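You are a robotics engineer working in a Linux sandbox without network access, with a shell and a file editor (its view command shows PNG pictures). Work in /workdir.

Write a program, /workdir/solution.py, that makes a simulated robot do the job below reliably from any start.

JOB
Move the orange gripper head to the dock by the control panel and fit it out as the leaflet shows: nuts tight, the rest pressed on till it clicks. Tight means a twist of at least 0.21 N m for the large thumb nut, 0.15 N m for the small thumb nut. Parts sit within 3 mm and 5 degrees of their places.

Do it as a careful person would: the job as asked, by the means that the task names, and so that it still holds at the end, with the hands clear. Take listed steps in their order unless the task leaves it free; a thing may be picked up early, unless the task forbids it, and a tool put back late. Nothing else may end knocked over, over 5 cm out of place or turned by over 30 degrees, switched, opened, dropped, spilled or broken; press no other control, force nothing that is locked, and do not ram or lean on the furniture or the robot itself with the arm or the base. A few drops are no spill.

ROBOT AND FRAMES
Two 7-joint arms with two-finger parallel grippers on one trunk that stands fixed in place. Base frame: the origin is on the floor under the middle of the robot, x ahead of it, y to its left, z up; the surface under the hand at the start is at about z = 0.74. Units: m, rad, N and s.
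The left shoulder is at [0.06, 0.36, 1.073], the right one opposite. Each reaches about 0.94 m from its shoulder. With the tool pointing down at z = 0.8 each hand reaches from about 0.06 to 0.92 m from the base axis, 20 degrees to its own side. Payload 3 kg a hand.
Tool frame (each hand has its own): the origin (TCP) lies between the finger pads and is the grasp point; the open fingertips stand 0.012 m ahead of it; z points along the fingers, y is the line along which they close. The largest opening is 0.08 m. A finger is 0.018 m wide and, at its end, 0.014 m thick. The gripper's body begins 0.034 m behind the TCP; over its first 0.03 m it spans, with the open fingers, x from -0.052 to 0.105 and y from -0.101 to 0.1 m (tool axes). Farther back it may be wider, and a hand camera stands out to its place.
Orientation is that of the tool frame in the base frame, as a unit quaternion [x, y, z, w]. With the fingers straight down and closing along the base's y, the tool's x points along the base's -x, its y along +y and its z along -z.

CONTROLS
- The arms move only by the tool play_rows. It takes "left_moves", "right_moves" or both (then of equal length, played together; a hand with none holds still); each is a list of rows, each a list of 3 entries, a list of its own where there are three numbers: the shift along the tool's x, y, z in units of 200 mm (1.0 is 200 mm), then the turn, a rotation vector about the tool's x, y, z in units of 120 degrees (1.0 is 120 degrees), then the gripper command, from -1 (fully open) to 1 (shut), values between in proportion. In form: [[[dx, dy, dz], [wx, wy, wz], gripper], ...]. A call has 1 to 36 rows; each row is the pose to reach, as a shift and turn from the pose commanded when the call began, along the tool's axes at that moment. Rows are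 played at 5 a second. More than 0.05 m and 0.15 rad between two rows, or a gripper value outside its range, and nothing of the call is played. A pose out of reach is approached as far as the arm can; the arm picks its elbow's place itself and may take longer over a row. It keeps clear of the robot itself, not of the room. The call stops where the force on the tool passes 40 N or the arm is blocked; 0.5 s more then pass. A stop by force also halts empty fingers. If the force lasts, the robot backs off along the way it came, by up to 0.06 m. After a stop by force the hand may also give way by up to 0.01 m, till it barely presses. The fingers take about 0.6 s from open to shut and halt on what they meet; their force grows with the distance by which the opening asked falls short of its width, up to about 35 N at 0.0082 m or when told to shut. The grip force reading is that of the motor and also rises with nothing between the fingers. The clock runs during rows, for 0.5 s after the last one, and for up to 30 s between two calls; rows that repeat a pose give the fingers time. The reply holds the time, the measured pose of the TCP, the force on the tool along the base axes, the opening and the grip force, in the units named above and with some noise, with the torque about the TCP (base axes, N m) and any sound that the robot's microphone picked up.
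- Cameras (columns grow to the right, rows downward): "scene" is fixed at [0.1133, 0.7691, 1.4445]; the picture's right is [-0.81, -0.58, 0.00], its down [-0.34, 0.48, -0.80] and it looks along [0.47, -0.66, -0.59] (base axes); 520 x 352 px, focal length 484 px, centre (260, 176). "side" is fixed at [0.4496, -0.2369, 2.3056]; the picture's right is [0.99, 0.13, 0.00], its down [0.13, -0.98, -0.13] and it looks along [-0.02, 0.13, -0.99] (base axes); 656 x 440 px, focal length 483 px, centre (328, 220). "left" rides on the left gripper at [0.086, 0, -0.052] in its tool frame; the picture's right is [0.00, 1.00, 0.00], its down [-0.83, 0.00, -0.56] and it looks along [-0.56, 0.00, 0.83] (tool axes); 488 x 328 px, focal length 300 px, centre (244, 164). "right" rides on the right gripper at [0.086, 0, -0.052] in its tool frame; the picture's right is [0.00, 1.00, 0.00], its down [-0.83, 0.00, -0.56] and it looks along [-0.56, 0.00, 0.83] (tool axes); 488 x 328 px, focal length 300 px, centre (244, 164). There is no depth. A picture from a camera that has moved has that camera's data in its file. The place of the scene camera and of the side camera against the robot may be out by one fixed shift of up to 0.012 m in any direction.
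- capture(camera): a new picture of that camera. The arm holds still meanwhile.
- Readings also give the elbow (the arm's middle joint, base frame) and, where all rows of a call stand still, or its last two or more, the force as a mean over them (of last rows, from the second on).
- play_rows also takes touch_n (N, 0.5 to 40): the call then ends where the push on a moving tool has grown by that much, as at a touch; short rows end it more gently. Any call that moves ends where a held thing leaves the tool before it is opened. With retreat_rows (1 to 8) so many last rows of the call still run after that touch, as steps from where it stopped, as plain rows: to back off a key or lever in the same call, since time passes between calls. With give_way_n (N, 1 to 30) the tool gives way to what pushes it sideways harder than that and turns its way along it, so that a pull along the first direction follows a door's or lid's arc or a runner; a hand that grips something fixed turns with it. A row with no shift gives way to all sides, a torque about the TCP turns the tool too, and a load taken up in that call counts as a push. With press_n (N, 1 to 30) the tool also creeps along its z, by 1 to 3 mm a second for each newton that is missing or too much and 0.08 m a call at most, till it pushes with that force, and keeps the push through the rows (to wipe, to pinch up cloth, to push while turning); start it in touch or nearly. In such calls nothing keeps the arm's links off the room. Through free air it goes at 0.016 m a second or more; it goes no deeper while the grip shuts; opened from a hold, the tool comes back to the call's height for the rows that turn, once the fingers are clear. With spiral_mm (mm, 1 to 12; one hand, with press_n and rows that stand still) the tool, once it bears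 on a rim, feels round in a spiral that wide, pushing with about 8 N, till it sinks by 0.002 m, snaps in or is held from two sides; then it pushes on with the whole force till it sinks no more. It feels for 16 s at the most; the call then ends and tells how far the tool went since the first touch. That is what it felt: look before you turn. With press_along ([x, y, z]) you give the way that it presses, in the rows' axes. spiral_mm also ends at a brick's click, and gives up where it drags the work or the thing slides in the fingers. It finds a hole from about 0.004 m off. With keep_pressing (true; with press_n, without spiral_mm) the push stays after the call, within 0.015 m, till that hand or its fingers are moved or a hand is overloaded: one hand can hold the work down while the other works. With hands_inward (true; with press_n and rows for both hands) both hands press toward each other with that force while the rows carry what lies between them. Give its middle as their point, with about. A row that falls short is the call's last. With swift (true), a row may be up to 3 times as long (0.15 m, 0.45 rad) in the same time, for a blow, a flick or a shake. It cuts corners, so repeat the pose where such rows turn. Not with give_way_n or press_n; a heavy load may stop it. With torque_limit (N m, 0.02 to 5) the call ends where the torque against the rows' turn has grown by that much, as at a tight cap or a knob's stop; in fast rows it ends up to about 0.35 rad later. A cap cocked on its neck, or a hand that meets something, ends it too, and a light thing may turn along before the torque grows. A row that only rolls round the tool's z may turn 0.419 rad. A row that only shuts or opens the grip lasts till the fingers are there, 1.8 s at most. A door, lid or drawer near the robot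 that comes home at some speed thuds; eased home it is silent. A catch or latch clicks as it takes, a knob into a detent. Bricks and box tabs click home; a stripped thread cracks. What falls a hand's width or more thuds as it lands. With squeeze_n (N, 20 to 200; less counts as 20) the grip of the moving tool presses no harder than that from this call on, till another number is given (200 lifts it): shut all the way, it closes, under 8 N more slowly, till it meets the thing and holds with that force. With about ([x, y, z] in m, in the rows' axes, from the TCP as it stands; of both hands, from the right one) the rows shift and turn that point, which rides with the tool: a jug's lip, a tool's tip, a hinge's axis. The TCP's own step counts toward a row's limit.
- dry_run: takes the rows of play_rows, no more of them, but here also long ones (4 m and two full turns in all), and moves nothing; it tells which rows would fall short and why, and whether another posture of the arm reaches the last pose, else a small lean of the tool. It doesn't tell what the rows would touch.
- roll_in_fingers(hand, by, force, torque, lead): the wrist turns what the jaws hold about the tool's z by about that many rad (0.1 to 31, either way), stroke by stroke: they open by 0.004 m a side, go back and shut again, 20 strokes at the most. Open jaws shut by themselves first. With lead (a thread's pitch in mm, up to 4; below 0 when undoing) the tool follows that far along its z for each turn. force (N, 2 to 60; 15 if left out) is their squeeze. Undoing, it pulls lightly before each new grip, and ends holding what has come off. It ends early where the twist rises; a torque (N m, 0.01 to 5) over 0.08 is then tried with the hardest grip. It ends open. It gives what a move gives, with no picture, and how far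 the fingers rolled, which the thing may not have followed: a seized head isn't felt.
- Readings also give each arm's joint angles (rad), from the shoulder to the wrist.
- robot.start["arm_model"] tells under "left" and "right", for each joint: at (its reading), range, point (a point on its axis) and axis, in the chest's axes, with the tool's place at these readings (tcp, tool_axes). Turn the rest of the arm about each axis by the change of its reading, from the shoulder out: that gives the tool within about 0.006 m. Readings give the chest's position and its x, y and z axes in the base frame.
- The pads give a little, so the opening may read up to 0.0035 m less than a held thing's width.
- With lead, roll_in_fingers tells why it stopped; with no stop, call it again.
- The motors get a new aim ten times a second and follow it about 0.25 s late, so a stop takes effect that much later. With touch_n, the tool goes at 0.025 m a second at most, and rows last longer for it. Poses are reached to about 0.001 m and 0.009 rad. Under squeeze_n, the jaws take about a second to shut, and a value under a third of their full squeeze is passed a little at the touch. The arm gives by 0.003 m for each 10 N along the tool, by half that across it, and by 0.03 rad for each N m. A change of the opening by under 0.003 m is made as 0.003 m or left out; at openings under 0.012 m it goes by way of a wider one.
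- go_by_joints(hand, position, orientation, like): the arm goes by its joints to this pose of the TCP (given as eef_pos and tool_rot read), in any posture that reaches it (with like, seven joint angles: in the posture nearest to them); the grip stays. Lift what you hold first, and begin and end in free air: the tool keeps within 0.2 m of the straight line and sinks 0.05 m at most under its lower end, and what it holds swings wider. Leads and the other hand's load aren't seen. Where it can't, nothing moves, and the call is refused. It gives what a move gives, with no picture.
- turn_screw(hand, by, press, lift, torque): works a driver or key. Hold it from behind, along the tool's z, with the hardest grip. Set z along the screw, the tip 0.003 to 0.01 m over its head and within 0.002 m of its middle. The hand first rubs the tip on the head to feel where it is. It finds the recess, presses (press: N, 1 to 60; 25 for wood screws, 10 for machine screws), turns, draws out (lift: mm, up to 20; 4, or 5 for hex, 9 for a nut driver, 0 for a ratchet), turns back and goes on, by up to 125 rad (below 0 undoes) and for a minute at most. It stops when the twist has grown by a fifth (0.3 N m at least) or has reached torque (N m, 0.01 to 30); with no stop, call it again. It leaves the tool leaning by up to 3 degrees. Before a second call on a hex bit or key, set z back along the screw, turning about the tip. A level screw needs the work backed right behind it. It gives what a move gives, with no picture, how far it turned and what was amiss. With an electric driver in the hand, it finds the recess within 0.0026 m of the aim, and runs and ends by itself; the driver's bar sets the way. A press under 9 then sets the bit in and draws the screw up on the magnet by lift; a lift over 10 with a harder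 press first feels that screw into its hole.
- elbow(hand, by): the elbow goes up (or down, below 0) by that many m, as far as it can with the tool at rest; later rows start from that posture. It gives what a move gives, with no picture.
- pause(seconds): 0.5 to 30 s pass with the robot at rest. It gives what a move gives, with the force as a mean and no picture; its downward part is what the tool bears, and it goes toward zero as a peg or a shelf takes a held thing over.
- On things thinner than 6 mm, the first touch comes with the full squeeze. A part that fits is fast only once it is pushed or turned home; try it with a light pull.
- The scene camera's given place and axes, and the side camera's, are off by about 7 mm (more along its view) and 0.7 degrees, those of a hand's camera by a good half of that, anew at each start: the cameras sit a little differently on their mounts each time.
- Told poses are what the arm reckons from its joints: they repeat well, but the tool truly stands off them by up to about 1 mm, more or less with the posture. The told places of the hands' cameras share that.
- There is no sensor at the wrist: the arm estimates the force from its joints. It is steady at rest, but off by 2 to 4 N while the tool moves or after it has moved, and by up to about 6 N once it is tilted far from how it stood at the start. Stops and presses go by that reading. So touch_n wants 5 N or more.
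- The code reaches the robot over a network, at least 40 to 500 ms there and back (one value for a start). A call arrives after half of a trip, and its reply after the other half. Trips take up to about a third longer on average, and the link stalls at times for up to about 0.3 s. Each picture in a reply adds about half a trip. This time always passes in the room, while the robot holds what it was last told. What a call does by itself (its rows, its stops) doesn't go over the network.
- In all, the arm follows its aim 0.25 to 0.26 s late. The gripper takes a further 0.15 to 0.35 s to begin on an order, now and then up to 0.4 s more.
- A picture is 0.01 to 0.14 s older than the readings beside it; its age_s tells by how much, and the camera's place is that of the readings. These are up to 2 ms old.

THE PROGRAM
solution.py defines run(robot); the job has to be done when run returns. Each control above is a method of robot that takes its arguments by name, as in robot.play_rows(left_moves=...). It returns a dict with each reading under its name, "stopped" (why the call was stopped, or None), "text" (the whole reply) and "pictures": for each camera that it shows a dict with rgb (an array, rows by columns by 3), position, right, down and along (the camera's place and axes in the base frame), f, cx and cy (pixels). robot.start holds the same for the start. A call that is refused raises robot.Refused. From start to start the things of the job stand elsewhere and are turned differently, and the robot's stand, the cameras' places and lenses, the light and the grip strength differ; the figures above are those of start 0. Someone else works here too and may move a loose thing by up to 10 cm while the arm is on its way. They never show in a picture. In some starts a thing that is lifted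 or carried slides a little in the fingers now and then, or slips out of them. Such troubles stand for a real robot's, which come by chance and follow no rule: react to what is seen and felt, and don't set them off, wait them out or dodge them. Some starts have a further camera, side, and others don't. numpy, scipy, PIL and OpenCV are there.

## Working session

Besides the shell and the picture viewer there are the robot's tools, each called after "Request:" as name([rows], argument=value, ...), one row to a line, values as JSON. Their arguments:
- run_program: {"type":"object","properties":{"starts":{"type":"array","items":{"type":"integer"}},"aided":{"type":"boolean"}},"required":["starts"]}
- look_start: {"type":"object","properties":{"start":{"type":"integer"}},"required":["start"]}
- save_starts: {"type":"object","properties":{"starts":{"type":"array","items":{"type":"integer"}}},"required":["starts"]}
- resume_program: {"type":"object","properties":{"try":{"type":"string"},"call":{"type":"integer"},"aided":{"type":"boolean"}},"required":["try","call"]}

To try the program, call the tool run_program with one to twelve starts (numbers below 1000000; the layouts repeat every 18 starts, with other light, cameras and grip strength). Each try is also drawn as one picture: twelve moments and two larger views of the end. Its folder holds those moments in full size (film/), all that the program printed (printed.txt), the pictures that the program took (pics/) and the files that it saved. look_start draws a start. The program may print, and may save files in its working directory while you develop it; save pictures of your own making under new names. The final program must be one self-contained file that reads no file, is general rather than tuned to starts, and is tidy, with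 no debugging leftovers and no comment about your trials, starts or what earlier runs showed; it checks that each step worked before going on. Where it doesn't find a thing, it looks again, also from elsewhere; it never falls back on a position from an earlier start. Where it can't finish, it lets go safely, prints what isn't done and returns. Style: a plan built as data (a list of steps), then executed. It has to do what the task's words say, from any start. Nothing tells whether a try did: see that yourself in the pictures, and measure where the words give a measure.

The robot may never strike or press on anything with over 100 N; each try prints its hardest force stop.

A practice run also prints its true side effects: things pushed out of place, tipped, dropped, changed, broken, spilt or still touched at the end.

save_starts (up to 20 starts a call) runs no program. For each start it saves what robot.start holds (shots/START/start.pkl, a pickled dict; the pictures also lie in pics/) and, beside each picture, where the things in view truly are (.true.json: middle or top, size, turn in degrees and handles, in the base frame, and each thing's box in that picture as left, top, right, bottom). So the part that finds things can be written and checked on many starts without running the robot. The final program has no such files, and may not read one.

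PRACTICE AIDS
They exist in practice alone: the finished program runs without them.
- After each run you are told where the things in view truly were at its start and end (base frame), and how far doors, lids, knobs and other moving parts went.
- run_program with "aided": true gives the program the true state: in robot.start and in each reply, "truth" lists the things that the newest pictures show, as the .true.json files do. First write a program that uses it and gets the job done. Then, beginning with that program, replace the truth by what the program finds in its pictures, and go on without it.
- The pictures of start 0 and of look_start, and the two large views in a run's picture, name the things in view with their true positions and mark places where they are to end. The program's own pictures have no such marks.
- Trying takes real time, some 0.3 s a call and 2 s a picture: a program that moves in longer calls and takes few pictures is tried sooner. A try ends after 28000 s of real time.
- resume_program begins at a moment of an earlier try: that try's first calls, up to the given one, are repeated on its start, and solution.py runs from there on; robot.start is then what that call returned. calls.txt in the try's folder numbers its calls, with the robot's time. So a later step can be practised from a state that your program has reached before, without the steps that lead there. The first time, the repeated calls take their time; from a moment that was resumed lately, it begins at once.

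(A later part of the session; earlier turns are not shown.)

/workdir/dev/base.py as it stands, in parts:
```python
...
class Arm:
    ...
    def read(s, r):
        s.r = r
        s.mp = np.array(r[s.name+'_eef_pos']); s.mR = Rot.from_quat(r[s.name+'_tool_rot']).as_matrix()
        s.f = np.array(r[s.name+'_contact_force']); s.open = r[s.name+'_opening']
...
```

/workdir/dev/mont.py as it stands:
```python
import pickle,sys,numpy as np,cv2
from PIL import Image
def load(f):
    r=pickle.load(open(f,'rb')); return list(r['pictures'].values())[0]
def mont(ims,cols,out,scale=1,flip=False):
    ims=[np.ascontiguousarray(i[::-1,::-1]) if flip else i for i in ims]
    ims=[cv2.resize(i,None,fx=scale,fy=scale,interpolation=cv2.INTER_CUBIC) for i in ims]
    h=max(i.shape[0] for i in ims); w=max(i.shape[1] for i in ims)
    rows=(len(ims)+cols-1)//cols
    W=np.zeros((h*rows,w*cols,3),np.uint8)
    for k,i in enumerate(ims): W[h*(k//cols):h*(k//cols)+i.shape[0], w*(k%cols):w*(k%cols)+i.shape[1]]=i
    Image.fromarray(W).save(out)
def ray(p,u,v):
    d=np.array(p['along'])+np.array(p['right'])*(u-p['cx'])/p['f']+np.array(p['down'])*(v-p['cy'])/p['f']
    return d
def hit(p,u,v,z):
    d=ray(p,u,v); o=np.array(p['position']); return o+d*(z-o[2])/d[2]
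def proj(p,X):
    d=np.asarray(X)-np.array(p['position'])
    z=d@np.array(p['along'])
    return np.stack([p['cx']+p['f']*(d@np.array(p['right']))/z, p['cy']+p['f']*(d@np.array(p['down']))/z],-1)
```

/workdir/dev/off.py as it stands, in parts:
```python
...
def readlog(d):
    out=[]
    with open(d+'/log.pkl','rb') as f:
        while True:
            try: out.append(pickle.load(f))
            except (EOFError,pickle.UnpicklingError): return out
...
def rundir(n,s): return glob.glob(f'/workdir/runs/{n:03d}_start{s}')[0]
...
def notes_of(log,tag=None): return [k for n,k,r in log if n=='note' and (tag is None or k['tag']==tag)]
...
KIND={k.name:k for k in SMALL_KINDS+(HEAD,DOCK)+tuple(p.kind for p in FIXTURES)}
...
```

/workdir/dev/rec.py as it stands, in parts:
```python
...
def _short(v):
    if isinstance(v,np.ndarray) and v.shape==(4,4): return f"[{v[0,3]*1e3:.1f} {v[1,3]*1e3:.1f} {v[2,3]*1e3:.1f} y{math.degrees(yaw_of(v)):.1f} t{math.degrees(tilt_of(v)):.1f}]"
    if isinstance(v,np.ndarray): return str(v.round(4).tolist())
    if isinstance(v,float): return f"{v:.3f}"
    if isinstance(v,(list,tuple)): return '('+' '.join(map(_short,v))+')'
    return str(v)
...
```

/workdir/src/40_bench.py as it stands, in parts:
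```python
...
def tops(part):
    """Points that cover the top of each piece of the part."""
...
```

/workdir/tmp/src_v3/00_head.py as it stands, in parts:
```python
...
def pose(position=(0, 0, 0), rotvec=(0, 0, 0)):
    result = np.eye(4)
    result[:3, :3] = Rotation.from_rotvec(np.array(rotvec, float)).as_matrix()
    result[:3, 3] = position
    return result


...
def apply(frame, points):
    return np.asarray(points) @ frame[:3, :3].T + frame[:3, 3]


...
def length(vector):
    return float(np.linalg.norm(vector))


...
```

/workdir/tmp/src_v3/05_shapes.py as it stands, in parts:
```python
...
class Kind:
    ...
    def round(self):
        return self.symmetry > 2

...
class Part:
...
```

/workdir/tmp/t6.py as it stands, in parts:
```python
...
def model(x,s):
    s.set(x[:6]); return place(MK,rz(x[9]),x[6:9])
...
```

```bash
cd /workdir; ls; ls runs 2>/dev/null | tail; cat dev/ctx.sh dev/calls.py dev/pic.py dev/state.py dev/off.py; cat tmp/j1.py
```

```text
__pycache__
dev
pics
runs
shots
solution.py
src
start0
tmp
018_start83
019_start72
020_start102
020_start103
020_start106
020_start90
020_start92
020_start93
020_start94
020_start97
#!/bin/bash
# ctx.sh RUN START FROM TO
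awk -v a=$3 -v b=$4 '$1>=a && $1<=b' /workdir/runs/$(printf %03d $1)_start$2/notes.txt | sed 's/stopped in row/row/; s/the commanded pose.*|/|/; s/the force on the tool changed by as much as was asked/touch/' | cut -c1-${W:-230}
"""calls.py RUN START FROM TO"""
exec(open('/workdir/dev/off.py').read())
log=readlog(rundir(int(sys.argv[1]),int(sys.argv[2]))); calls=[x for x in log[1:] if x[0] not in('note','state')]
for i,(n,k,r) in enumerate(calls,1):
    if int(sys.argv[3])<=i<=int(sys.argv[4]) and n!='capture':
        a='left' if 'left_moves' in k or k.get('hand')=='left' else 'right'
        if a+'_eef_pos' not in r: print(i,n,r.get('text')); continue
        P=pose(r[a+'_eef_pos'],Rotation.from_quat(r[a+'_tool_rot']).as_rotvec())
        extra=[l for l in r['text'].split('\n') if not l.startswith(('t:','left','right','chest'))]
        print(i,n[:4],a[0],len(k.get(a+'_moves',[])),f"t={r['t']:.1f}",_short(P),'o',r[a+'_opening'],'F',r[a+'_contact_force'],'q',np.round(r[a+'_joint angles'],2),' '.join(extra)[:int(os.environ.get('W',130))])
"""pic.py RUN:START:CALL[:tag] ... -> tmp/a.png ; overlays the frame noted at that call"""
exec(open('/workdir/dev/off.py').read())
ims=[]; cache={}
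for a in sys.argv[1:]:
    run,st,call=map(int,a.split(':')[:3]); tag=(a.split(':')+[None])[3]
    if (run,st) not in cache: cache={(run,st):shots_of(rundir(run,st))}
    arms,shots,log=cache[run,st]; s=shot_at(shots,call)
    im=s.rgb.astype(np.uint8).copy()
    if tag=='m': im=maskview(s)
    elif tag:
        k=[k for k in notes_of(log) if k['call']==call and k['tag'].startswith(tag)][0]
        im=overlay(s,KIND[k['kind']],k['seen'])
    ims.append(label(im,a))
mont(ims,min(4,len(ims)) if len(ims)!=4 else 2,'/workdir/tmp/a.png')
"""state.py RUN START CALL -> tmp/state.py, to be appended to the build"""
exec(open('/workdir/dev/off.py').read())
import base64,zlib
log=readlog(rundir(int(sys.argv[1]),int(sys.argv[2])))
st=[r for n,k,r in log if n=='state' and k['call']==int(sys.argv[3])][-1]
open('/workdir/tmp/state.py','w').write('\nSTATE=%r\n'%base64.b64encode(zlib.compress(pickle.dumps(st))).decode())
"""offline helpers: load the sources, replay logs"""
import glob,pickle,sys,os,json,time
sys.path.insert(0,'/workdir/dev')
from mont import mont
for _f in sorted(glob.glob('/workdir/src/*.py'))+['/workdir/dev/rec.py']: exec(compile(open(_f).read(),_f,'exec'))
np.set_printoptions(precision=4,suppress=True,linewidth=170)
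def readlog(d):
    out=[]
    with open(d+'/log.pkl','rb') as f:
        while True:
            try: out.append(pickle.load(f))
            except (EOFError,pickle.UnpicklingError): return out
class Fake: pass
def shots_of(d):
    log=readlog(d); rb=Fake(); rb.start=log[0][2]
    arms={n:Arm(rb,n) for n in('left','right')}; shots=[]
    i=0
    for name,kw,r in log[1:]:
        if name not in('note','state','mount'): i+=1
        if name=='note' and kw['tag']=='calibrated': arms[kw['arm']].mount=kw['mount']
        elif name=='note' and kw['tag']=='tones': arms[kw['arm']].bench_tones=kw['tones']
        elif name=='state':
            for a,x in zip(arms.values(),r['arms']): a.mount,a.bench_tones=x[:2]
        elif name=='capture' and kw['camera'] in arms:
            s=Shot(r['pictures'][kw['camera']],arms[kw['camera']]); s.call=i; s.truth=r.get('truth'); shots.append(s)
        elif name=='mount': arms[kw['arm']].mount=r
        elif isinstance(r,dict) and 'left_eef_pos' in r:
            for a in arms.values(): a.note(r)
    return arms,shots,log
def truth_of(start):
    things={}
    for f in glob.glob(f'/workdir/shots/{start%18}/pics/*.true.json'):
        for x in json.load(open(f))['things']: things[(x['name'],tuple(x['centre']))]=x
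    return list(things.values())
def rundir(n,s): return glob.glob(f'/workdir/runs/{n:03d}_start{s}')[0]
SV=lambda s: rundir(6 if s<24 else 7,s)
def dots(s,pts,scale=2,crop=True,im=None,color=(0,255,0)):
    if im is None: im=cv2.resize(s.rgb.astype(np.uint8),None,fx=scale,fy=scale,interpolation=cv2.INTER_CUBIC)
    uv=(s.project(pts[:,:3])+.5)*scale-.5
    for u in uv:
        if np.abs(u).max()<1e4: cv2.circle(im,tuple((u*16).round().astype(int).tolist()),14,color,-1,cv2.LINE_AA,4)
    if crop:
        lo=np.maximum(uv.min(0)-30,0).astype(int); hi=(uv.max(0)+30).astype(int); im=im[lo[1]:hi[1],lo[0]:hi[0]]
    return im
def maskview(s):
    im=np.full(s.rgb.shape,(255,0,255),np.uint8)
    for n,c in (('bench',(150,140,120)),('any',(255,255,255)),('yellow',(255,220,0)),('orange',(255,90,0)),('blue',(0,80,255)),('black',(0,0,0))): im[s.masks[n]>0]=c
    return im
def shot_at(shots,call): return [s for s in shots if s.call<=call][-1]
def notes_of(log,tag=None): return [k for n,k,r in log if n=='note' and (tag is None or k['tag']==tag)]
def label(im,t): im=np.ascontiguousarray(im.astype(np.uint8)); cv2.putText(im,str(t),(4,16),0,0.5,(255,255,0),1,cv2.LINE_AA); return im
KIND={k.name:k for k in SMALL_KINDS+(HEAD,DOCK)+tuple(p.kind for p in FIXTURES)}
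def overlay(s,kind,frame,scale=1): 
    return dots(s,apply(frame,edge_samples(s,frame,kind.edges)[:,:3]),scale,False)
exec(open('/workdir/dev/off.py').read())
run=int(sys.argv[1])
for st in map(int,sys.argv[2:]):
    log=readlog(rundir(run,st)); 
    if st==int(sys.argv[2]): print([j['range'] for j in log[0][2]['arm_model']['right']['joints']] if 'joints' in log[0][2]['arm_model']['right'] else log[0][2]['arm_model']['right'])
    i=0; last=None
    for n,k,r in log[1:]:
        if n not in('note','state'):
            i+=1
            if 'left_joint angles' in r: last=r
        elif n=='note' and k['tag'] in('lowered','unwind'):
            a=min(('left','right'),key=lambda a:last[a+'_eef_pos'][2])
            print(st,i,k['tag'],k.get('kind','')[:12],a,np.round(last[a+'_joint angles'],2),np.round(last[a+'_elbow'],2))
```

```bash
cd /workdir; W=200 bash dev/ctx.sh 20 97 575 640; W=160 python3 dev/calls.py 20 97 584 606; python3 - <<'E'
exec(open('/workdir/dev/off.py').read())
log=readlog(rundir(20,97))
print(json.dumps(log[0][2]['arm_model']['left'])[:2000])
E
ls runs/020_start97 runs/020_start97/film
```

```text
575 t=1252 gripped: kind=black finger tip held=[-0.4 -0.1 27.1 y-90.1 t0.5] opening=0.015
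577 t=1258 in hand: kind=black finger tip change=[0.0002, -0.0004, -0.0001] share=0.906 held=[-0.4 -0.1 27.1 y-90.1 t0.5] seen=[710.9 167.6 857.6 y-44.6 t0.1]
577 t=1258 base: kind=gripper finger was=[680.8 184.6 821.1 y90.1 t0.0] seen=[680.4 183.7 821.1 y90.9 t0.0] share=0.954
    581 play_rows: row 3 (left hand): touch; | 
581 t=1262 lowered: kind=black finger tip tool=[710.8 168.0 862.3 y-134.2 t0.5] at=[710.5 167.3 873.7 y-134.4 t0.4] seat=[710.7 167.2 835.1 y90.9 t0.0]
    582 play_rows: row 2 (left hand): it sank and bears again, or is held from two sides; | snap
582 t=1265 pressed: z=0.835 at=[710.2 165.9 834.4 y-44.2 t0.7] heard=snap
585 t=1268 seated: kind=black finger tip was=[710.7 167.2 835.1 y90.9 t0.0] seen=[711.1 166.8 834.9 y90.9 t0.1] share=0.906
585 t=1268 relay: kind=black finger tip arm=left cost=5.721 at=[828.2 39.6 740.0 y-0.0 t0.0] to=[610.0 -30.0 740.0 y-0.0 t0.0]
587 t=1272 hover: kind=black finger tip was=[828.2 39.6 740.0 y-0.0 t0.0] seen=(([827.8 39.7 740.0 y-0.0 t0.0] 0.868))
    589 play_rows: row 18 (left hand): touch; | 
590 t=1277 close: kind=black finger tip was=[827.8 39.7 740.0 y-0.0 t0.0] seen=[827.2 39.6 740.0 y-0.0 t0.0] share=0.831
    593 play_rows: row 1 (left hand): the arm was blocked (forearm on something outside); | 
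593 t=1280 trouble: what=the hand met something
593 t=1280 relay: kind=black finger tip arm=left cost=5.667 at=[827.8 39.7 740.0 y-0.0 t0.0] to=[610.0 -30.0 740.0 y-0.0 t0.0]
595 t=1284 hover: kind=black finger tip was=[827.8 39.7 740.0 y-0.0 t0.0] seen=(([828.1 39.8 740.0 y0.0 t0.0] 0.873))
    597 play_rows: row 18 (left hand): the force on the tool passed its limit at 40 N (the readings are from after the | 
599 t=1292 trouble: what=the black finger tip could not be got at
609 t=1306 identify: kind=black finger tip spot=[0.8257, 0.0395, 0.7478] fits=(([828.1 39.8 740.0 y-155.5 t0.0] 1.000 0.758) ([828.2 39.8 771.7 y141.1 t0.3] -1.000 0.702) ([833.0 26.4 767.4 y110.1 t30
609 t=1306 examined: kind=black finger tip near=[0.8281, 0.0398, 0.755] seen=[828.0 39.8 740.0 y67.3 t0.0] up=1.000 score=0.760
609 t=1306 relay: kind=black finger tip arm=left cost=6.750 at=[828.0 39.8 740.0 y67.3 t0.0] to=[610.0 -30.0 740.0 y-0.0 t0.0]
611 t=1310 hover: kind=black finger tip was=[828.0 39.8 740.0 y67.3 t0.0] seen=()
611 t=1310 tracked: kind=black finger tip seen=[826.6 40.5 740.0 y67.3 t0.0] share=1.000
614 t=1315 close: kind=black finger tip was=[826.6 40.5 740.0 y67.3 t0.0] seen=[827.6 40.4 740.0 y67.3 t0.0] share=1.000
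618 t=1319 gripped: kind=black finger tip held=[4.9 0.0 26.8 y-58.3 t20.0] opening=0.014
620 t=1324 in hand: kind=black finger tip change=[0.0002, 0.0004, 0.0004] share=1.000 held=[4.9 0.0 26.8 y-58.3 t20.0] seen=[610.4 -28.5 786.4 y59.7 t0.2]
622 t=1328 put: kind=black finger tip tool=[605.3 -30.4 766.5 y0.2 t19.9] at=[605.2 -30.1 766.3 y-0.0 t20.0] joints=[0.93, 0.798, -0.302, 1.894, -0.075, 0.211, 0.817]
624 t=1330 move: kind=black finger tip arm=left cost=0.594 at=[610.0 -29.7 740.0 y-0.0 t0.0] to=[650.8 167.6 835.1 y90.1 t0.0]
626 t=1334 hover: kind=black finger tip was=[610.0 -29.7 740.0 y-0.0 t0.0] seen=(([609.1 -29.7 740.0 y-0.0 t0.0] 1.000))
629 t=1339 close: kind=black finger tip was=[609.1 -29.7 740.0 y-0.0 t0.0] seen=[609.5 -30.3 740.0 y-0.0 t0.0] share=1.000
634 t=1343 gripped: kind=black finger tip held=[0.1 0.0 27.2 y-74.9 t0.5] opening=0.014
636 t=1349 in hand: kind=black finger tip change=[-0.0, 0.0004, 0.0004] share=0.969 held=[0.1 0.0 27.2 y-74.9 t0.5] seen=[651.7 167.8 858.5 y74.7 t0.4]
636 t=1349 base: kind=gripper finger was=[680.8 184.6 821.1 y90.1 t0.0] seen=[680.2 184.0 821.1 y89.1 t0.0] share=0.939
    638 play_rows: row 5 (left hand): touch; | 
638 t=1351 lowered: kind=black finger tip tool=[649.8 167.1 862.0 y-0.8 t0.6] at=[650.4 166.7 869.6 y-0.7 t0.8] seat=[649.9 167.5 835.1 y89.1 t0.0]
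    639 play_rows: row 2 (left hand): it sank and bears again, or is held from two sides; | snap
639 t=1358 pressed: z=0.835 at=[652.2 167.1 835.5 y74.2 t0.4] heard=snap
584 play l 3 t=1267.9 [711.3 166.4 920.2 y-134.3 t0.3] o 0.0261 F [-0.1, -0.5, 0.1] q [ 0.15  0.57  0.16  1.66 -0.11  0.92 -1.99] 
586 play l 14 t=1272.0 [783.9 39.7 848.8 y179.9 t28.7] o 0.0321 F [-0.6, -0.2, -1.0] q [ 0.38  0.88  0.04  1.46 -0.6   0.4  -2.23] 
588 play l 1 t=1272.9 [784.0 39.8 847.5 y179.9 t28.7] o 0.0321 F [-1.0, 0.1, -2.4] q [ 0.38  0.88  0.04  1.46 -0.6   0.4  -2.23] 
589 play l 18 t=1277.4 [825.4 38.7 769.6 y179.9 t28.2] o 0.0321 F [-5.2, 0.3, -0.1] q [ 0.35  1.18  0.07  1.11 -0.57  0.44 -2.31] stopped in row 18 (left hand): the force on the tool changed by as much as was asked; the commanded pose now lies on the row's line, as far along as the tool go
591 play l 1 t=1278.3 [825.3 39.1 769.3 y-179.7 t28.8] o 0.0323 F [-5.9, -0.5, -0.2] q [ 0.36  1.18  0.06  1.12 -0.57  0.43 -2.29] the left forearm leant on something, up to 7 N
592 play l 1 t=1279.1 [825.8 39.5 768.7 y-179.9 t28.4] o 0.0321 F [-9.6, 0.6, 2.0] q [ 0.36  1.19  0.06  1.1  -0.57  0.44 -2.3 ] the left forearm leant on something, up to 5 N
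593 play l 1 t=1280.2 [825.9 39.5 768.6 y-180.0 t28.7] o 0.0321 F [-5.2, 3.1, -4.1] q [ 0.36  1.19  0.06  1.11 -0.58  0.44 -2.3 ] the left forearm leant on something, up to 44 N hardest press of base, trunk or arm so far: 43 N stops so far: 1 stopped in row 1 (left hand): the arm was block
594 play l 14 t=1284.1 [784.1 40.3 847.2 y179.9 t28.6] o 0.0321 F [-0.8, 0.0, -0.9] q [ 0.35  0.88  0.08  1.46 -0.64  0.4  -2.22] the left forearm leant on something, up to 16 N hardest press of base, trunk or arm so far: 43 N stops so far: 1
596 play l 1 t=1285.1 [784.5 39.3 847.8 y179.9 t29.0] o 0.0321 F [-1.0, 0.5, -0.8] q [ 0.36  0.88  0.07  1.46 -0.64  0.4  -2.21] hardest press of base, trunk or arm so far: 43 N stops so far: 1
597 play l 18 t=1289.4 [824.9 39.6 771.0 y-179.7 t28.4] o 0.0321 F [-2.4, -1.5, -0.2] q [ 0.34  1.18  0.09  1.12 -0.61  0.45 -2.28] hardest press of base, trunk or arm so far: 43 N stops so far: 2, the hardest at 40 N stopped in row 18 (left hand): the force on the tool passed its limit at 4
598 play l 1 t=1290.2 [824.8 39.6 771.0 y-179.7 t28.4] o 0.0321 F [-2.4, -1.6, -0.2] q [ 0.34  1.18  0.09  1.12 -0.61  0.45 -2.28] hardest press of base, trunk or arm so far: 43 N stops so far: 2, the hardest at 40 N
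599 play l 5 t=1291.8 [784.5 40.0 847.7 y-179.9 t28.8] o 0.0321 F [-0.8, 0.7, -1.1] q [ 0.35  0.88  0.08  1.45 -0.66  0.41 -2.2 ] hardest press of base, trunk or arm so far: 43 N stops so far: 2, the hardest at 40 N
600 play l 7 t=1293.9 [750.6 74.3 859.0 y163.4 t0.1] o 0.0798 F [-1.6, -1.3, -1.5] q [ 0.11  0.92  0.41  1.28 -0.38  1.02 -2.86] hardest press of base, trunk or arm so far: 43 N stops so far: 2, the hardest at 40 N
601 elbo l 0 t=1295.0 [750.8 74.0 859.5 y163.3 t0.2] o 0.0798 F [-1.4, -0.9, 0.3] q [ 0.22  0.89  0.24  1.28 -0.22  0.99 -2.94] hardest press of base, trunk or arm so far: 43 N stops so far: 2, the hardest at 40 N
603 play l 9 t=1297.5 [764.6 110.4 900.9 y-130.5 t0.3] o 0.0798 F [-2.1, -0.4, -1.3] q [ 0.3   0.82  0.06  1.28 -0.05  1.05 -1.91] hardest press of base, trunk or arm so far: 43 N stops so far: 2, the hardest at 40 N
605 play l 18 t=1301.9 [751.2 72.5 860.6 y-24.8 t0.4] o 0.0798 F [0.4, 0.6, -1.1] q [ 0.56  0.89 -0.24  1.28  0.23  1.   -0.15] hardest press of base, trunk or arm so far: 43 N stops so far: 2, the hardest at 40 N
{"at": [0.1761, -0.3351, 0.15813, 2.43875, 0.06021, 1.03498, 0.29479], "range": [[-2.86234, 2.86234], [-1.72788, 1.72788], [-2.86234, 2.86234], [0.10472, 3.03687], [-2.86234, 2.86234], [-0.57596, 3.12414], [-3.64774, 2.07694]], "point": [[0.06, 0.36, 0.0], [0.06, 0.36, 0.0], [-0.0423, 0.3782, 0.2984], [0.0312, 0.3519, 0.3252], [0.3859, 0.239, 0.2], [0.3859, 0.239, 0.2], [0.4701, 0.2135, 0.0929]], "axis": [[0.0, 0.0, -1.0], [0.1752, 0.9845, 0.0], [0.3238, -0.0576, -0.9444], [0.3194, 0.9462, 0.0518], [-0.8227, 0.2498, 0.5106], [0.2906, 0.9569, 0.0001], [0.0001, -0.0001, 1.0]], "slides": [false, false, false, false, false, false, false], "tcp": [0.4701, 0.2135, -0.0071], "tool_axes": [[-1.0, 0.0001, 0.0001], [0.0001, 1.0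, 0.0001], [-0.0001, 0.0001, -1.0]]}
runs/020_start97:
calls.txt
film
film.png
log.pkl
notes.txt
pics
printed.txt
solution.py

runs/020_start97/film:
00_0s.png
01_38s.png
02_109s.png
03_163s.png
04_230s.png
05_327s.png
06_508s.png
07_717s.png
08_885s.png
09_1039s.png
10_1289s.png
11_1467s.png
```

View /workdir/runs/020_start97/film/10_1289s.png

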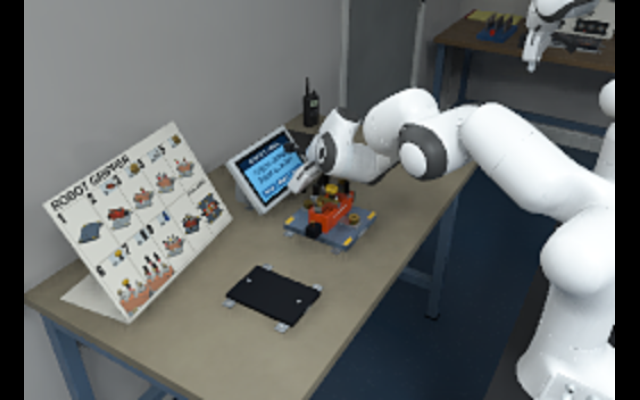

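```bash
cd /workdir; cat > tmp/k1.py <<'E'
exec(open('/workdir/dev/off.py').read())
def fk(model,q,chest):
    T=np.eye(4); pts=[]; axes=[]
    for a,p,ax,qq in zip(model['at'],model['point'],model['axis'],q):
        pts.append(apply(T,p)); axes.append(T[:3,:3]@ax)
        T=T@pose(p,np.array(ax)*(qq-a))@pose(-np.array(p))
    return np.array(pts)+chest, np.array(axes), apply(T,model['tcp'])+chest
if __name__=='__main__':
    log=readlog(rundir(20,97)); calls=[x for x in log[1:] if x[0] not in('note','state')]
    m=log[0][2]['arm_model']['left']
    r=calls[592][2]
    P,A,tcp=fk(m,r['left_joint angles'],np.array([0,0,1.073]))
    print(P,A,tcp,r['left_eef_pos'],r['left_elbow'])
    st=[r for n,k,r in log if n=='state' and k['call']==585][-1]
    for n,f,s in st['fixed']: print(n,_short(f))
    w,e=P[4],P[3]
    for n,f,s in st['fixed']:
        c=tops(Part(KIND[n],f)); d=(e-w)/length(e-w); t=np.clip((c-w)@d,0,.39); dist=np.linalg.norm(c-w-t[:,None]*d,axis=1); i=dist.argmin(); print(n,c[i],t[i],dist[i])
E
python3 tmp/k1.py
```

```text
[[0.06   0.36   1.073 ]
 [0.06   0.36   1.073 ]
 [0.3344 0.2573 1.1913]
 [0.3615 0.2418 1.1149]
 [0.6754 0.1044 0.9229]
 [0.6754 0.1044 0.9229]
 [0.7782 0.0389 0.8571]] [[ 0.      0.     -1.    ]
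 [ 0.3504  0.9366  0.    ]
 [-0.8685  0.3249 -0.3745]
 [ 0.3712  0.9268 -0.0565]
 [-0.6819  0.3134  0.6609]
 [ 0.6546  0.6647  0.3602]
 [-0.4808 -0.0016  0.8768]] [0.8263 0.039  0.7694] [0.8259, 0.0395, 0.7686] [0.3621, 0.2419, 1.1151]
dock [679.8 140.1 759.8 y-0.2 t0.0]
control panel [894.7 89.9 739.8 y-0.2 t0.0]
tray [650.0 448.2 739.8 y-0.0 t0.0]
orange gripper head [680.5 140.5 759.8 y89.9 t0.0]
large thumb nut [611.6 139.7 767.8 y89.8 t0.0]
large thumb nut [748.7 139.1 767.9 y89.8 t0.0]
gripper finger [680.3 95.4 820.7 y-90.5 t0.0]
gripper finger [680.8 184.6 821.1 y90.1 t0.0]
small thumb nut [680.7 82.5 834.7 y89.9 t0.1]
small thumb nut [680.2 197.6 835.0 y89.8 t0.1]
yellow part pusher [680.5 140.4 814.8 y89.8 t0.0]
black finger tip [709.9 112.9 834.5 y-90.5 t0.0]
black finger tip [650.9 113.1 834.7 y-90.7 t0.0]
black finger tip [710.7 167.2 835.1 y90.9 t0.0]
dock [0.6153 0.1363 0.7808] 0.0 0.15753820236635643
control panel [0.8503 0.104  0.7785] 0.0 0.22682562550876642
tray [0.6655 0.3662 0.7458] 0.01292454243853694 0.3159852895811253
orange gripper head [0.6774 0.0845 0.8468] 0.0 0.07870944188540151
large thumb nut [0.6266 0.1322 0.7878] 0.0 0.14630150877624643
large thumb nut [0.7337 0.1316 0.7879] 0.0 0.14959137880185785
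gripper finger [0.654  0.1086 0.8487] 0.0 0.07739727629419466
gripper finger [0.6543 0.1636 0.8491] 0.001461736977841313 0.09693310255419632
small thumb nut [0.6752 0.0919 0.8527] 0.0 0.07133287061168161
small thumb nut [0.6772 0.1871 0.8531] 0.0 0.10826438389351153
yellow part pusher [0.6745 0.1244 0.8548] 0.0 0.0710386163578804
black finger tip [0.7019 0.1099 0.8685] 0.0 0.06082569898861168
black finger tip [0.6579 0.1076 0.8687] 0.0 0.057102932714313194
black finger tip [0.7077 0.1592 0.8691] 0.0 0.08330344114768466
```

```bash
cd /workdir; python3 - <<'E'
exec(open('/workdir/dev/off.py').read())
for st in (90,92,93,94,97,102,103,106):
    log=readlog(rundir(20,st))
    rose=None
    for k in notes_of(log):
        if k['tag']=='rolled': rose=k['rose']
        if k['tag']=='twists':
            b=np.mean(k['idle'][3:]); r=k['readings']-b
            print(st,k['call'],int(rose),'idle',np.round(k['idle'][3:],2),'r',' '.join(f'{x:.2f}' for x in r),'->',round(np.convolve(r,np.ones(4)/4,'valid').max(),2))
E
```

```text
90 182 1 idle [-0.04 -0.06 -0.07] r 0.39 0.40 0.39 0.50 0.47 0.39 0.33 0.32 0.21 0.19 0.23 0.06 -> 0.44
90 282 1 idle [-0.11 -0.14 -0.12] r 0.04 0.17 0.36 0.45 0.37 0.52 0.55 0.54 0.48 0.31 0.40 0.22 -> 0.53
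90 403 0 idle [0.09 0.13 0.05] r 0.20 0.28 0.22 -0.00 0.13 0.28 0.16 0.09 0.06 0.08 0.21 0.22 -> 0.18
90 486 0 idle [0.02 0.06 0.04] r 0.17 0.22 0.25 0.22 0.20 0.17 0.19 0.14 0.06 0.10 0.02 -0.06 -> 0.22
92 160 1 idle [-0.13 -0.08 -0.07] r 0.15 0.11 0.26 0.17 0.16 -0.07 -0.16 0.30 0.26 0.40 0.42 0.67 -> 0.44
92 291 0 idle [0.02 0.01 0.  ] r 0.07 -0.04 -0.07 -0.07 -0.08 0.11 0.21 0.13 0.18 0.32 0.32 0.33 -> 0.29
92 408 0 idle [-0.12 -0.11 -0.02] r 0.15 0.22 0.15 0.25 0.22 0.15 0.23 0.21 0.14 0.28 0.22 0.15 -> 0.22
92 469 0 idle [0.14 0.07 0.04] r -0.12 -0.04 0.01 0.07 0.06 -0.01 -0.04 0.11 0.25 0.21 0.08 0.18 -> 0.18
93 200 1 idle [0.05 0.06 0.02] r 0.23 0.39 0.42 0.37 0.57 0.29 0.34 0.40 0.24 0.24 0.22 0.14 -> 0.43
93 313 1 idle [0.   0.03 0.1 ] r 0.41 0.40 0.56 0.47 0.48 0.44 0.39 0.35 0.35 0.24 0.16 0.11 -> 0.48
93 410 1 idle [0.12 0.09 0.05] r 0.21 0.12 0.34 0.27 0.22 0.41 0.37 0.32 0.23 0.22 0.19 0.11 -> 0.34
93 473 1 idle [0.06 0.11 0.06] r 0.16 0.14 0.05 0.07 0.10 0.17 0.24 0.21 0.30 0.26 0.26 0.32 -> 0.29
94 190 0 idle [0.   0.03 0.03] r 0.24 0.36 0.45 0.53 0.42 0.31 0.20 0.22 0.13 0.10 0.04 0.00 -> 0.44
94 301 1 idle [0.08 0.04 0.01] r 0.28 0.34 0.48 0.39 0.41 0.27 0.21 0.21 0.08 0.05 -0.01 -0.03 -> 0.4
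94 399 0 idle [0.05 0.02 0.08] r 0.12 0.11 0.16 0.15 0.17 0.24 0.27 0.14 0.23 0.15 0.29 0.22 -> 0.22
94 462 0 idle [0.08 0.08 0.06] r 0.27 0.28 0.24 0.16 0.17 0.16 0.08 -0.00 0.01 0.13 0.15 0.25 -> 0.23
97 180 1 idle [0.1  0.08 0.04] r 0.17 0.32 0.33 0.33 0.21 0.09 0.18 0.14 0.10 -0.02 0.17 0.46 -> 0.29
97 294 0 idle [0.02 0.07 0.04] r 0.33 0.36 0.37 0.51 0.60 0.33 0.45 0.46 0.40 0.24 0.12 0.10 -> 0.47
97 413 0 idle [0.07 0.09 0.07] r 0.24 0.30 0.23 0.18 0.13 0.10 0.06 0.00 -0.06 0.02 0.10 0.10 -> 0.24
97 492 1 idle [0.13 0.16 0.13] r -0.07 0.06 0.09 0.14 0.17 0.13 0.24 0.17 0.14 0.11 0.13 0.07 -> 0.18
102 169 1 idle [0.06 0.05 0.  ] r 0.27 0.29 0.40 0.47 0.23 0.30 0.34 0.21 0.11 0.11 0.06 0.02 -> 0.36
102 273 1 idle [0.01 0.04 0.01] r 0.19 0.24 0.15 -0.01 -0.05 0.24 0.35 0.41 0.52 0.35 0.35 0.56 -> 0.44
102 491 1 idle [ 0.02 -0.04 -0.02] r 0.21 0.13 0.20 0.07 0.22 0.24 0.25 0.11 0.11 0.27 0.02 -0.01 -> 0.21
102 575 1 idle [-0.02 -0.06  0.01] r 0.22 0.21 0.33 0.18 0.14 0.18 0.21 0.12 0.14 0.14 0.09 0.06 -> 0.24
103 192 1 idle [0.12 0.14 0.14] r 0.39 0.32 0.44 0.60 0.54 0.46 0.30 0.12 0.20 0.14 -0.14 -0.00 -> 0.51
103 288 1 idle [0.07 0.06 0.14] r 0.33 0.58 0.55 0.52 0.62 0.61 0.61 0.50 0.39 0.39 0.31 0.25 -> 0.59
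103 388 1 idle [ 0.01 -0.05 -0.03] r 0.15 0.09 0.15 0.29 0.29 0.31 0.35 0.28 0.11 0.00 0.24 0.00 -> 0.31
103 454 1 idle [-0.08 -0.13  0.08] r 0.01 0.04 0.11 0.05 0.06 0.18 0.16 0.16 0.19 0.14 0.23 0.35 -> 0.23
106 192 0 idle [-0.09 -0.16 -0.15] r 0.18 0.16 0.07 -0.04 -0.13 0.26 0.33 0.36 0.54 0.49 0.31 0.40 -> 0.44
106 293 1 idle [-0.05 -0.06 -0.03] r 0.41 0.27 0.32 0.43 0.21 0.17 0.21 0.29 0.28 0.13 0.01 -0.10 -> 0.35
106 405 1 idle [-0.1  -0.13 -0.1 ] r 0.21 0.21 0.16 0.12 0.15 0.05 0.12 0.22 0.28 0.12 0.14 0.25 -> 0.2
106 466 1 idle [-0.02 -0.09 -0.16] r 0.10 0.16 0.02 0.03 0.06 0.17 0.17 0.20 0.13 0.28 0.26 0.18 -> 0.22
```

```bash
cd /workdir; W=200 bash dev/ctx.sh 20 92 130 165; python3 - <<'E'
exec(open('/workdir/dev/off.py').read())
log=readlog(rundir(20,92)); calls=[x for x in log[1:] if x[0] not in('note','state')]
for i,(n,k,r) in enumerate(calls,1):
    if n=='roll_in_fingers' and i<300: print(i,k,[l for l in r['text'].split('\n') if not l.startswith(('t:','left','right','chest'))])
E
```

```text
130 t=318 rolled: rose=False at=[562.1 139.8 786.6 y-22.4 t0.2]
133 t=327 rolled: rose=False at=[562.4 139.9 787.2 y-22.4 t0.4]
136 t=337 rolled: rose=False at=[562.6 139.6 786.5 y-22.0 t0.3]
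    139 roll_in_fingers: the twist at the wrist rose to the torque asked for | 
139 t=354 rolled: rose=True at=[563.0 139.8 786.7 y-7.3 t0.2]
160 t=377 twists: idle=[-0.04, -0.02, -0.03, -0.13, -0.08, -0.07] readings=[0.06, 0.02, 0.17, 0.08, 0.07, -0.16, -0.25, 0.21, 0.17, 0.31, 0.33, 0.58]
163 t=380 seated: kind=large thumb nut was=[561.7 140.8 767.8 y89.8 t0.0] seen=[562.0 140.5 767.8 y89.8 t0.0] share=1.000
163 t=380 relay: kind=large thumb nut arm=right cost=0.000 at=[589.8 -226.3 740.0 y0.0 t0.0] to=[510.0 -150.0 740.0 y-0.0 t0.0]
130 {'hand': 'left', 'by': np.float64(0.78), 'force': 15, 'torque': 0.273, 'lead': 1.25} ['fingers rolled: 0.785', 'strokes: 1']
133 {'hand': 'left', 'by': np.float64(0.78), 'force': 15, 'torque': 0.273, 'lead': 1.25} ['fingers rolled: 0.785', 'strokes: 1']
136 {'hand': 'left', 'by': np.float64(0.78), 'force': 15, 'torque': 0.273, 'lead': 1.25} ['fingers rolled: 0.785', 'strokes: 1']
139 {'hand': 'left', 'by': np.float64(0.78), 'force': 15, 'torque': 0.273, 'lead': 1.25} ['fingers rolled: 0.332', 'strokes: 2', 'stopped: the twist at the wrist rose to the torque asked for']
249 {'hand': 'left', 'by': np.float64(0.72), 'force': 15, 'torque': 0.273, 'lead': 1.25} ['fingers rolled: 0.716', 'strokes: 1']
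252 {'hand': 'left', 'by': np.float64(0.72), 'force': 15, 'torque': 0.273, 'lead': 1.25} ['fingers rolled: 0.716', 'strokes: 1']
255 {'hand': 'left', 'by': np.float64(0.72), 'force': 15, 'torque': 0.273, 'lead': 1.25} ['fingers rolled: 0.716', 'strokes: 1']
258 {'hand': 'left', 'by': np.float64(0.72), 'force': 15, 'torque': 0.273, 'lead': 1.25} ['fingers rolled: 0.716', 'strokes: 1']
261 {'hand': 'left', 'by': np.float64(0.72), 'force': 15, 'torque': 0.273, 'lead': 1.25} ['fingers rolled: 0.716', 'strokes: 1']
264 {'hand': 'left', 'by': np.float64(0.72), 'force': 15, 'torque': 0.273, 'lead': 1.25} ['fingers rolled: 0.716', 'strokes: 1']
267 {'hand': 'left', 'by': np.float64(0.72), 'force': 15, 'torque': 0.273, 'lead': 1.25} ['fingers rolled: 0.716', 'strokes: 2']
270 {'hand': 'left', 'by': np.float64(0.72), 'force': 15, 'torque': 0.273, 'lead': 1.25} ['fingers rolled: 0.716', 'strokes: 1']
```

```bash
cd /workdir; W=190 bash dev/ctx.sh 20 94 300 325; echo; W=190 bash dev/ctx.sh 20 90 405 440; echo;  W=190 bash dev/ctx.sh 20 90 610 700
```

```text
301 t=739 twists: idle=[0.09, 0.11, 0.05, 0.08, 0.04, 0.01] readings=[0.32, 0.38, 0.52, 0.43, 0.45, 0.31, 0.25, 0.25, 0.12, 0.09, 0.03, 0.01]
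304 t=742 seated: kind=large thumb nut was=[649.5 40.1 767.9 y90.5 t0.0] seen=[649.0 39.4 767.9 y90.5 t0.0] share=1.000
304 t=742 move: kind=gripper finger arm=right cost=0.621 at=[584.6 -272.9 740.0 y178.7 t0.0] to=[581.0 -3.4 820.9 y-89.4 t0.0]
308 t=752 hover: kind=gripper finger was=[584.6 -272.9 740.0 y178.7 t0.0] seen=(([587.3 -270.7 740.0 y46.1 t0.0] 0.849))
308 t=752 trouble: what=there is no room to grip the gripper finger
308 t=752 move: kind=gripper finger arm=right cost=0.590 at=[587.3 -270.7 740.0 y46.1 t0.0] to=[580.1 84.6 820.9 y90.6 t0.0]
310 t=754 hover: kind=gripper finger was=[587.3 -270.7 740.0 y46.1 t0.0] seen=(([588.5 -270.8 740.0 y46.4 t0.0] 0.849))
313 t=760 close: kind=gripper finger was=[588.5 -270.8 740.0 y46.4 t0.0] seen=[588.4 -271.1 740.0 y45.7 t0.0] share=0.897
316 t=763 gripped: kind=gripper finger held=[4.9 -0.1 14.7 y-0.2 t0.3] opening=0.022
318 t=769 in hand: kind=gripper finger change=[0.0007, 0.0005, -0.0002] share=0.835 held=[4.9 -0.1 14.7 y-0.2 t0.3] seen=[579.3 85.5 855.2 y89.7 t1.0]
318 t=769 base: kind=orange gripper head was=[580.6 40.6 759.9 y90.6 t0.0] seen=[580.3 39.6 759.5 y90.5 t0.0] share=0.702
323 t=774 lowered: kind=gripper finger tool=[579.2 88.0 835.4 y91.1 t1.0] at=[579.5 88.5 836.0 y91.3 t0.7] seat=[580.0 83.6 820.5 y90.5 t0.0]

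406 t=985 seated: kind=small thumb nut was=[529.0 -2.7 835.5 y90.0 t0.0] seen=[529.2 -2.6 835.2 y90.0 t0.0] share=0.720
406 t=985 move: kind=small thumb nut arm=right cost=0.363 at=[526.1 -265.5 740.0 y0.0 t0.0] to=[529.0 -118.7 835.5 y90.0 t0.0]
408 t=988 hover: kind=small thumb nut was=[526.1 -265.5 740.0 y0.0 t0.0] seen=(([528.1 -266.0 740.0 y-0.0 t0.0] 0.970))
411 t=994 close: kind=small thumb nut was=[528.1 -266.0 740.0 y-0.0 t0.0] seen=[529.3 -264.9 740.0 y-0.0 t0.0] share=0.985
413 t=997 gripped: kind=small thumb nut held=[-0.3 -0.0 18.7 y59.7 t0.1] opening=0.020
415 t=1001 in hand: kind=small thumb nut change=[0.0002, -0.0003, 0.0009] share=0.393 held=[-0.3 -0.0 18.7 y59.7 t0.1] seen=[528.9 -118.0 855.5 y30.1 t0.1]
415 t=1001 trouble: what=the small thumb nut does not sit in the fingers as it should
418 t=1006 in hand: kind=small thumb nut change=[0.0, 0.0001, -0.0004] share=1.000 held=[-0.3 -0.0 18.7 y59.7 t0.1] seen=[390.6 -190.3 785.1 y15.0 t0.3]
420 t=1010 put: kind=small thumb nut tool=[389.9 -190.3 759.1 y74.7 t0.0] at=[390.6 -190.4 759.2 y74.7 t0.2] joints=[0.267, 0.339, 0.101, 2.735, -0.454, 0.082, -0.49]
422 t=1012 move: kind=small thumb nut arm=left cost=0.360 at=[390.6 -190.1 740.0 y-0.0 t0.0] to=[529.0 -118.7 835.5 y90.0 t0.0]
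426 t=1022 hover: kind=small thumb nut was=[390.6 -190.1 740.0 y-0.0 t0.0] seen=(([389.7 -193.3 740.0 y0.0 t0.0] 1.000))
429 t=1028 close: kind=small thumb nut was=[389.7 -193.3 740.0 y0.0 t0.0] seen=[388.9 -195.0 740.0 y-0.0 t0.0] share=0.901
434 t=1034 gripped: kind=small thumb nut held=[-0.6 -0.0 19.3 y-105.0 t0.2] opening=0.020
436 t=1039 in hand: kind=small thumb nut change=[-0.0001, -0.0002, -0.0002] share=1.000 held=[-0.6 -0.0 19.3 y-105.0 t0.2] seen=[528.9 -118.2 855.6 y15.0 t0.3]
436 t=1039 base: kind=orange gripper head was=[529.0 -60.7 760.5 y90.0 t0.0] seen=[529.0 -61.4 760.7 y90.4 t0.0] share=0.465

610 t=1422 relay: kind=blue air coupling arm=right cost=21.013 at=[792.9 -266.6 740.0 y-0.0 t0.0] to=[410.0 -210.0 740.0 y-0.0 t0.0]
612 t=1431 hover: kind=blue air coupling was=[792.9 -266.6 740.0 y-0.0 t0.0] seen=(([792.5 -273.3 740.0 y-0.0 t0.0] 0.934))
616 t=1442 close: kind=blue air coupling was=[792.5 -273.3 740.0 y-0.0 t0.0] seen=[792.9 -267.1 740.0 y-0.0 t0.0] share=0.600
618 t=1445 trouble: what=the blue air coupling is not between the fingers
628 t=1466 identify: kind=blue air coupling spot=[0.7926, -0.2688, 0.7597] fits=(([794.2 -267.9 772.6 y-168.9 t4.0] -0.998 0.564) ([793.2 -268.0 740.0 y2.0 t0.0] 1.000 0.654) ([808.6 -262.3 
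628 t=1466 examined: kind=blue air coupling near=[0.7925, -0.2733, 0.755] seen=[793.1 -267.9 740.0 y1.8 t0.0] up=1.000 score=0.657
628 t=1466 doubt: kind=blue air coupling
635 t=1481 relay: kind=blue air coupling arm=right cost=17.876 at=[793.6 -266.8 740.0 y-0.0 t0.0] to=[410.0 -210.0 740.0 y-0.0 t0.0]
638 t=1491 hover: kind=blue air coupling was=[793.6 -266.8 740.0 y-0.0 t0.0] seen=(([792.3 -272.8 740.0 y0.0 t0.0] 0.918))
642 t=1500 close: kind=blue air coupling was=[792.3 -272.8 740.0 y0.0 t0.0] seen=[793.1 -267.1 740.0 y-0.0 t0.0] share=0.687
644 t=1504 trouble: what=the blue air coupling is not between the fingers
652 t=1519 identify: kind=blue air coupling spot=[0.7922, -0.2684, 0.7598] fits=(([793.9 -268.2 772.0 y174.4 t2.5] -0.999 0.565) ([793.2 -268.2 740.0 y22.3 t0.0] 1.000 0.681) ([784.0 -262.5 
652 t=1519 examined: kind=blue air coupling near=[0.7923, -0.2728, 0.755] seen=[793.2 -268.2 740.0 y22.4 t0.0] up=1.000 score=0.689
652 t=1519 doubt: kind=blue air coupling
658 t=1531 relay: kind=blue air coupling arm=right cost=19.074 at=[793.8 -267.1 740.0 y-0.0 t0.0] to=[410.0 -210.0 740.0 y-0.0 t0.0]
660 t=1540 hover: kind=blue air coupling was=[793.8 -267.1 740.0 y-0.0 t0.0] seen=(([793.8 -273.0 740.0 y-0.0 t0.0] 0.945))
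664 t=1551 close: kind=blue air coupling was=[793.8 -273.0 740.0 y-0.0 t0.0] seen=[793.1 -267.8 740.0 y0.0 t0.0] share=0.687
666 t=1554 trouble: what=the blue air coupling is not between the fingers
674 t=1569 identify: kind=blue air coupling spot=[0.7931, -0.2686, 0.7598] fits=(([794.0 -268.3 772.1 y-179.6 t3.0] -0.999 0.565) ([793.2 -268.2 740.0 y2.7 t0.0] 1.000 0.679) ([805.7 -266.2 
674 t=1569 examined: kind=blue air coupling near=[0.7938, -0.273, 0.755] seen=[793.2 -268.2 740.0 y2.6 t0.0] up=1.000 score=0.686
674 t=1569 doubt: kind=blue air coupling
680 t=1582 relay: kind=blue air coupling arm=right cost=25.681 at=[794.9 -269.4 740.0 y0.0 t0.0] to=[410.0 -210.0 740.0 y-0.0 t0.0]
683 t=1592 hover: kind=blue air coupling was=[794.9 -269.4 740.0 y0.0 t0.0] seen=(([793.6 -272.0 740.0 y-0.0 t0.0] 0.917))
686 t=1598 close: kind=blue air coupling was=[793.6 -272.0 740.0 y-0.0 t0.0] seen=[793.0 -267.2 740.0 y-0.0 t0.0] share=0.653
689 t=1602 gripped: kind=blue air coupling held=[12.9 0.0 27.8 y107.0 t27.0] opening=0.017
692 t=1612 in hand: kind=blue air coupling change=[0.0, -0.0004, 0.0] share=0.620 held=[12.9 0.0 27.8 y107.0 t27.0] seen=[409.3 -210.0 785.2 y-0.2 t0.3]
    694 play_rows: row 9 (right hand): touch; | 
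694 t=1616 put: kind=blue air coupling tool=[410.1 -210.7 770.6 y105.2 t27.0] at=[410.2 -211.1 770.1 y105.1 t26.9] joints=[0.332, 0.314, 0.019, 2.615, 1.248, 0.487, -2.683]
696 t=1619 move: kind=blue air coupling arm=left cost=1.169 at=[410.0 -210.5 740.0 y-0.0 t0.0] to=[529.0 32.3 790.5 y90.0 t0.0]
700 t=1632 hover: kind=blue air coupling was=[410.0 -210.5 740.0 y-0.0 t0.0] seen=(([410.0 -212.2 740.0 y0.0 t0.0] 1.000))
```

```bash
cd /workdir; python3 dev/pic.py 20:90:612:hover 20:90:616:close 20:90:415:"in hand" 20:90:686:close 2>&1 | tail -3; python3 dev/pic.py 20:90:612 20:90:616:close 20:90:415:"in hand" 20:90:686:close; W=190 bash dev/ctx.sh 20 90 595 612;  W=100 python3 dev/calls.py 20 90 610 618
```

```text
    return np.asarray(points) @ frame[:3, :3].T + frame[:3, 3]
                                ~~~~~^^^^^^^^
TypeError: list indices must be integers or slices, not tuple
    599 play_rows: row 4 (right hand): touch; | 
599 t=1403 lowered: kind=blue air coupling tool=[529.9 -155.0 820.9 y90.2 t0.7] at=[530.4 -154.7 830.2 y90.3 t0.6] seat=[529.9 -153.4 790.8 y89.9 t0.1]
    600 play_rows: row 2 (right hand): it sank and bears again, or is held from two sides; | snap
600 t=1407 pressed: z=0.791 at=[530.8 -151.5 786.5 y59.6 t0.3] heard=snap
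603 t=1409 seated: kind=blue air coupling was=[529.9 -153.4 790.8 y89.9 t0.1] seen=[530.1 -153.9 791.0 y89.9 t0.1] share=0.745
603 t=1409 doubt: kind=blue air coupling
610 t=1422 relay: kind=blue air coupling arm=right cost=21.013 at=[792.9 -266.6 740.0 y-0.0 t0.0] to=[410.0 -210.0 740.0 y-0.0 t0.0]
612 t=1431 hover: kind=blue air coupling was=[792.9 -266.6 740.0 y-0.0 t0.0] seen=(([792.5 -273.3 740.0 y-0.0 t0.0] 0.934))
611 play r 29 t=1431.3 [793.3 -301.0 854.1 y90.0 t20.2] o 0.0346 F [0.2, 2.5, 1.2] q [-0.22  0.87  0.32  1.38  0.14  0.92 -1.67] 
613 play r 21 t=1436.8 [801.4 -306.9 853.7 y105.4 t20.0] o 0.0346 F [0.7, 2.4, -0.8] q [-0.22  0.97  0.34  1.18  0.06  1.11 -1.88] 
614 play r 1 t=1437.7 [801.5 -308.0 852.3 y104.8 t20.1] o 0.0346 F [0.7, 2.3, 0.0] q [-0.22  0.97  0.34  1.19  0.06  1.11 -1.87] 
615 play r 18 t=1442.1 [793.5 -276.7 769.3 y104.9 t20.1] o 0.0346 F [1.0, 1.6, -0.5] q [-0.18  1.09  0.34  1.21  0.05  0.96 -1.87] 
617 play r 1 t=1443.5 [793.5 -277.0 769.1 y104.9 t20.1] o 0.0346 F [1.0, 1.4, -0.6] q [-0.18  1.09  0.34  1.21  0.05  0.96 -1.87] 
618 play r 5 t=1445.2 [802.0 -307.1 853.5 y104.8 t20.1] o 0.0346 F [-0.7, 3.1, -1.3] q [-0.23  0.97  0.35  1.2   0.06  1.1  -1.87] 
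```

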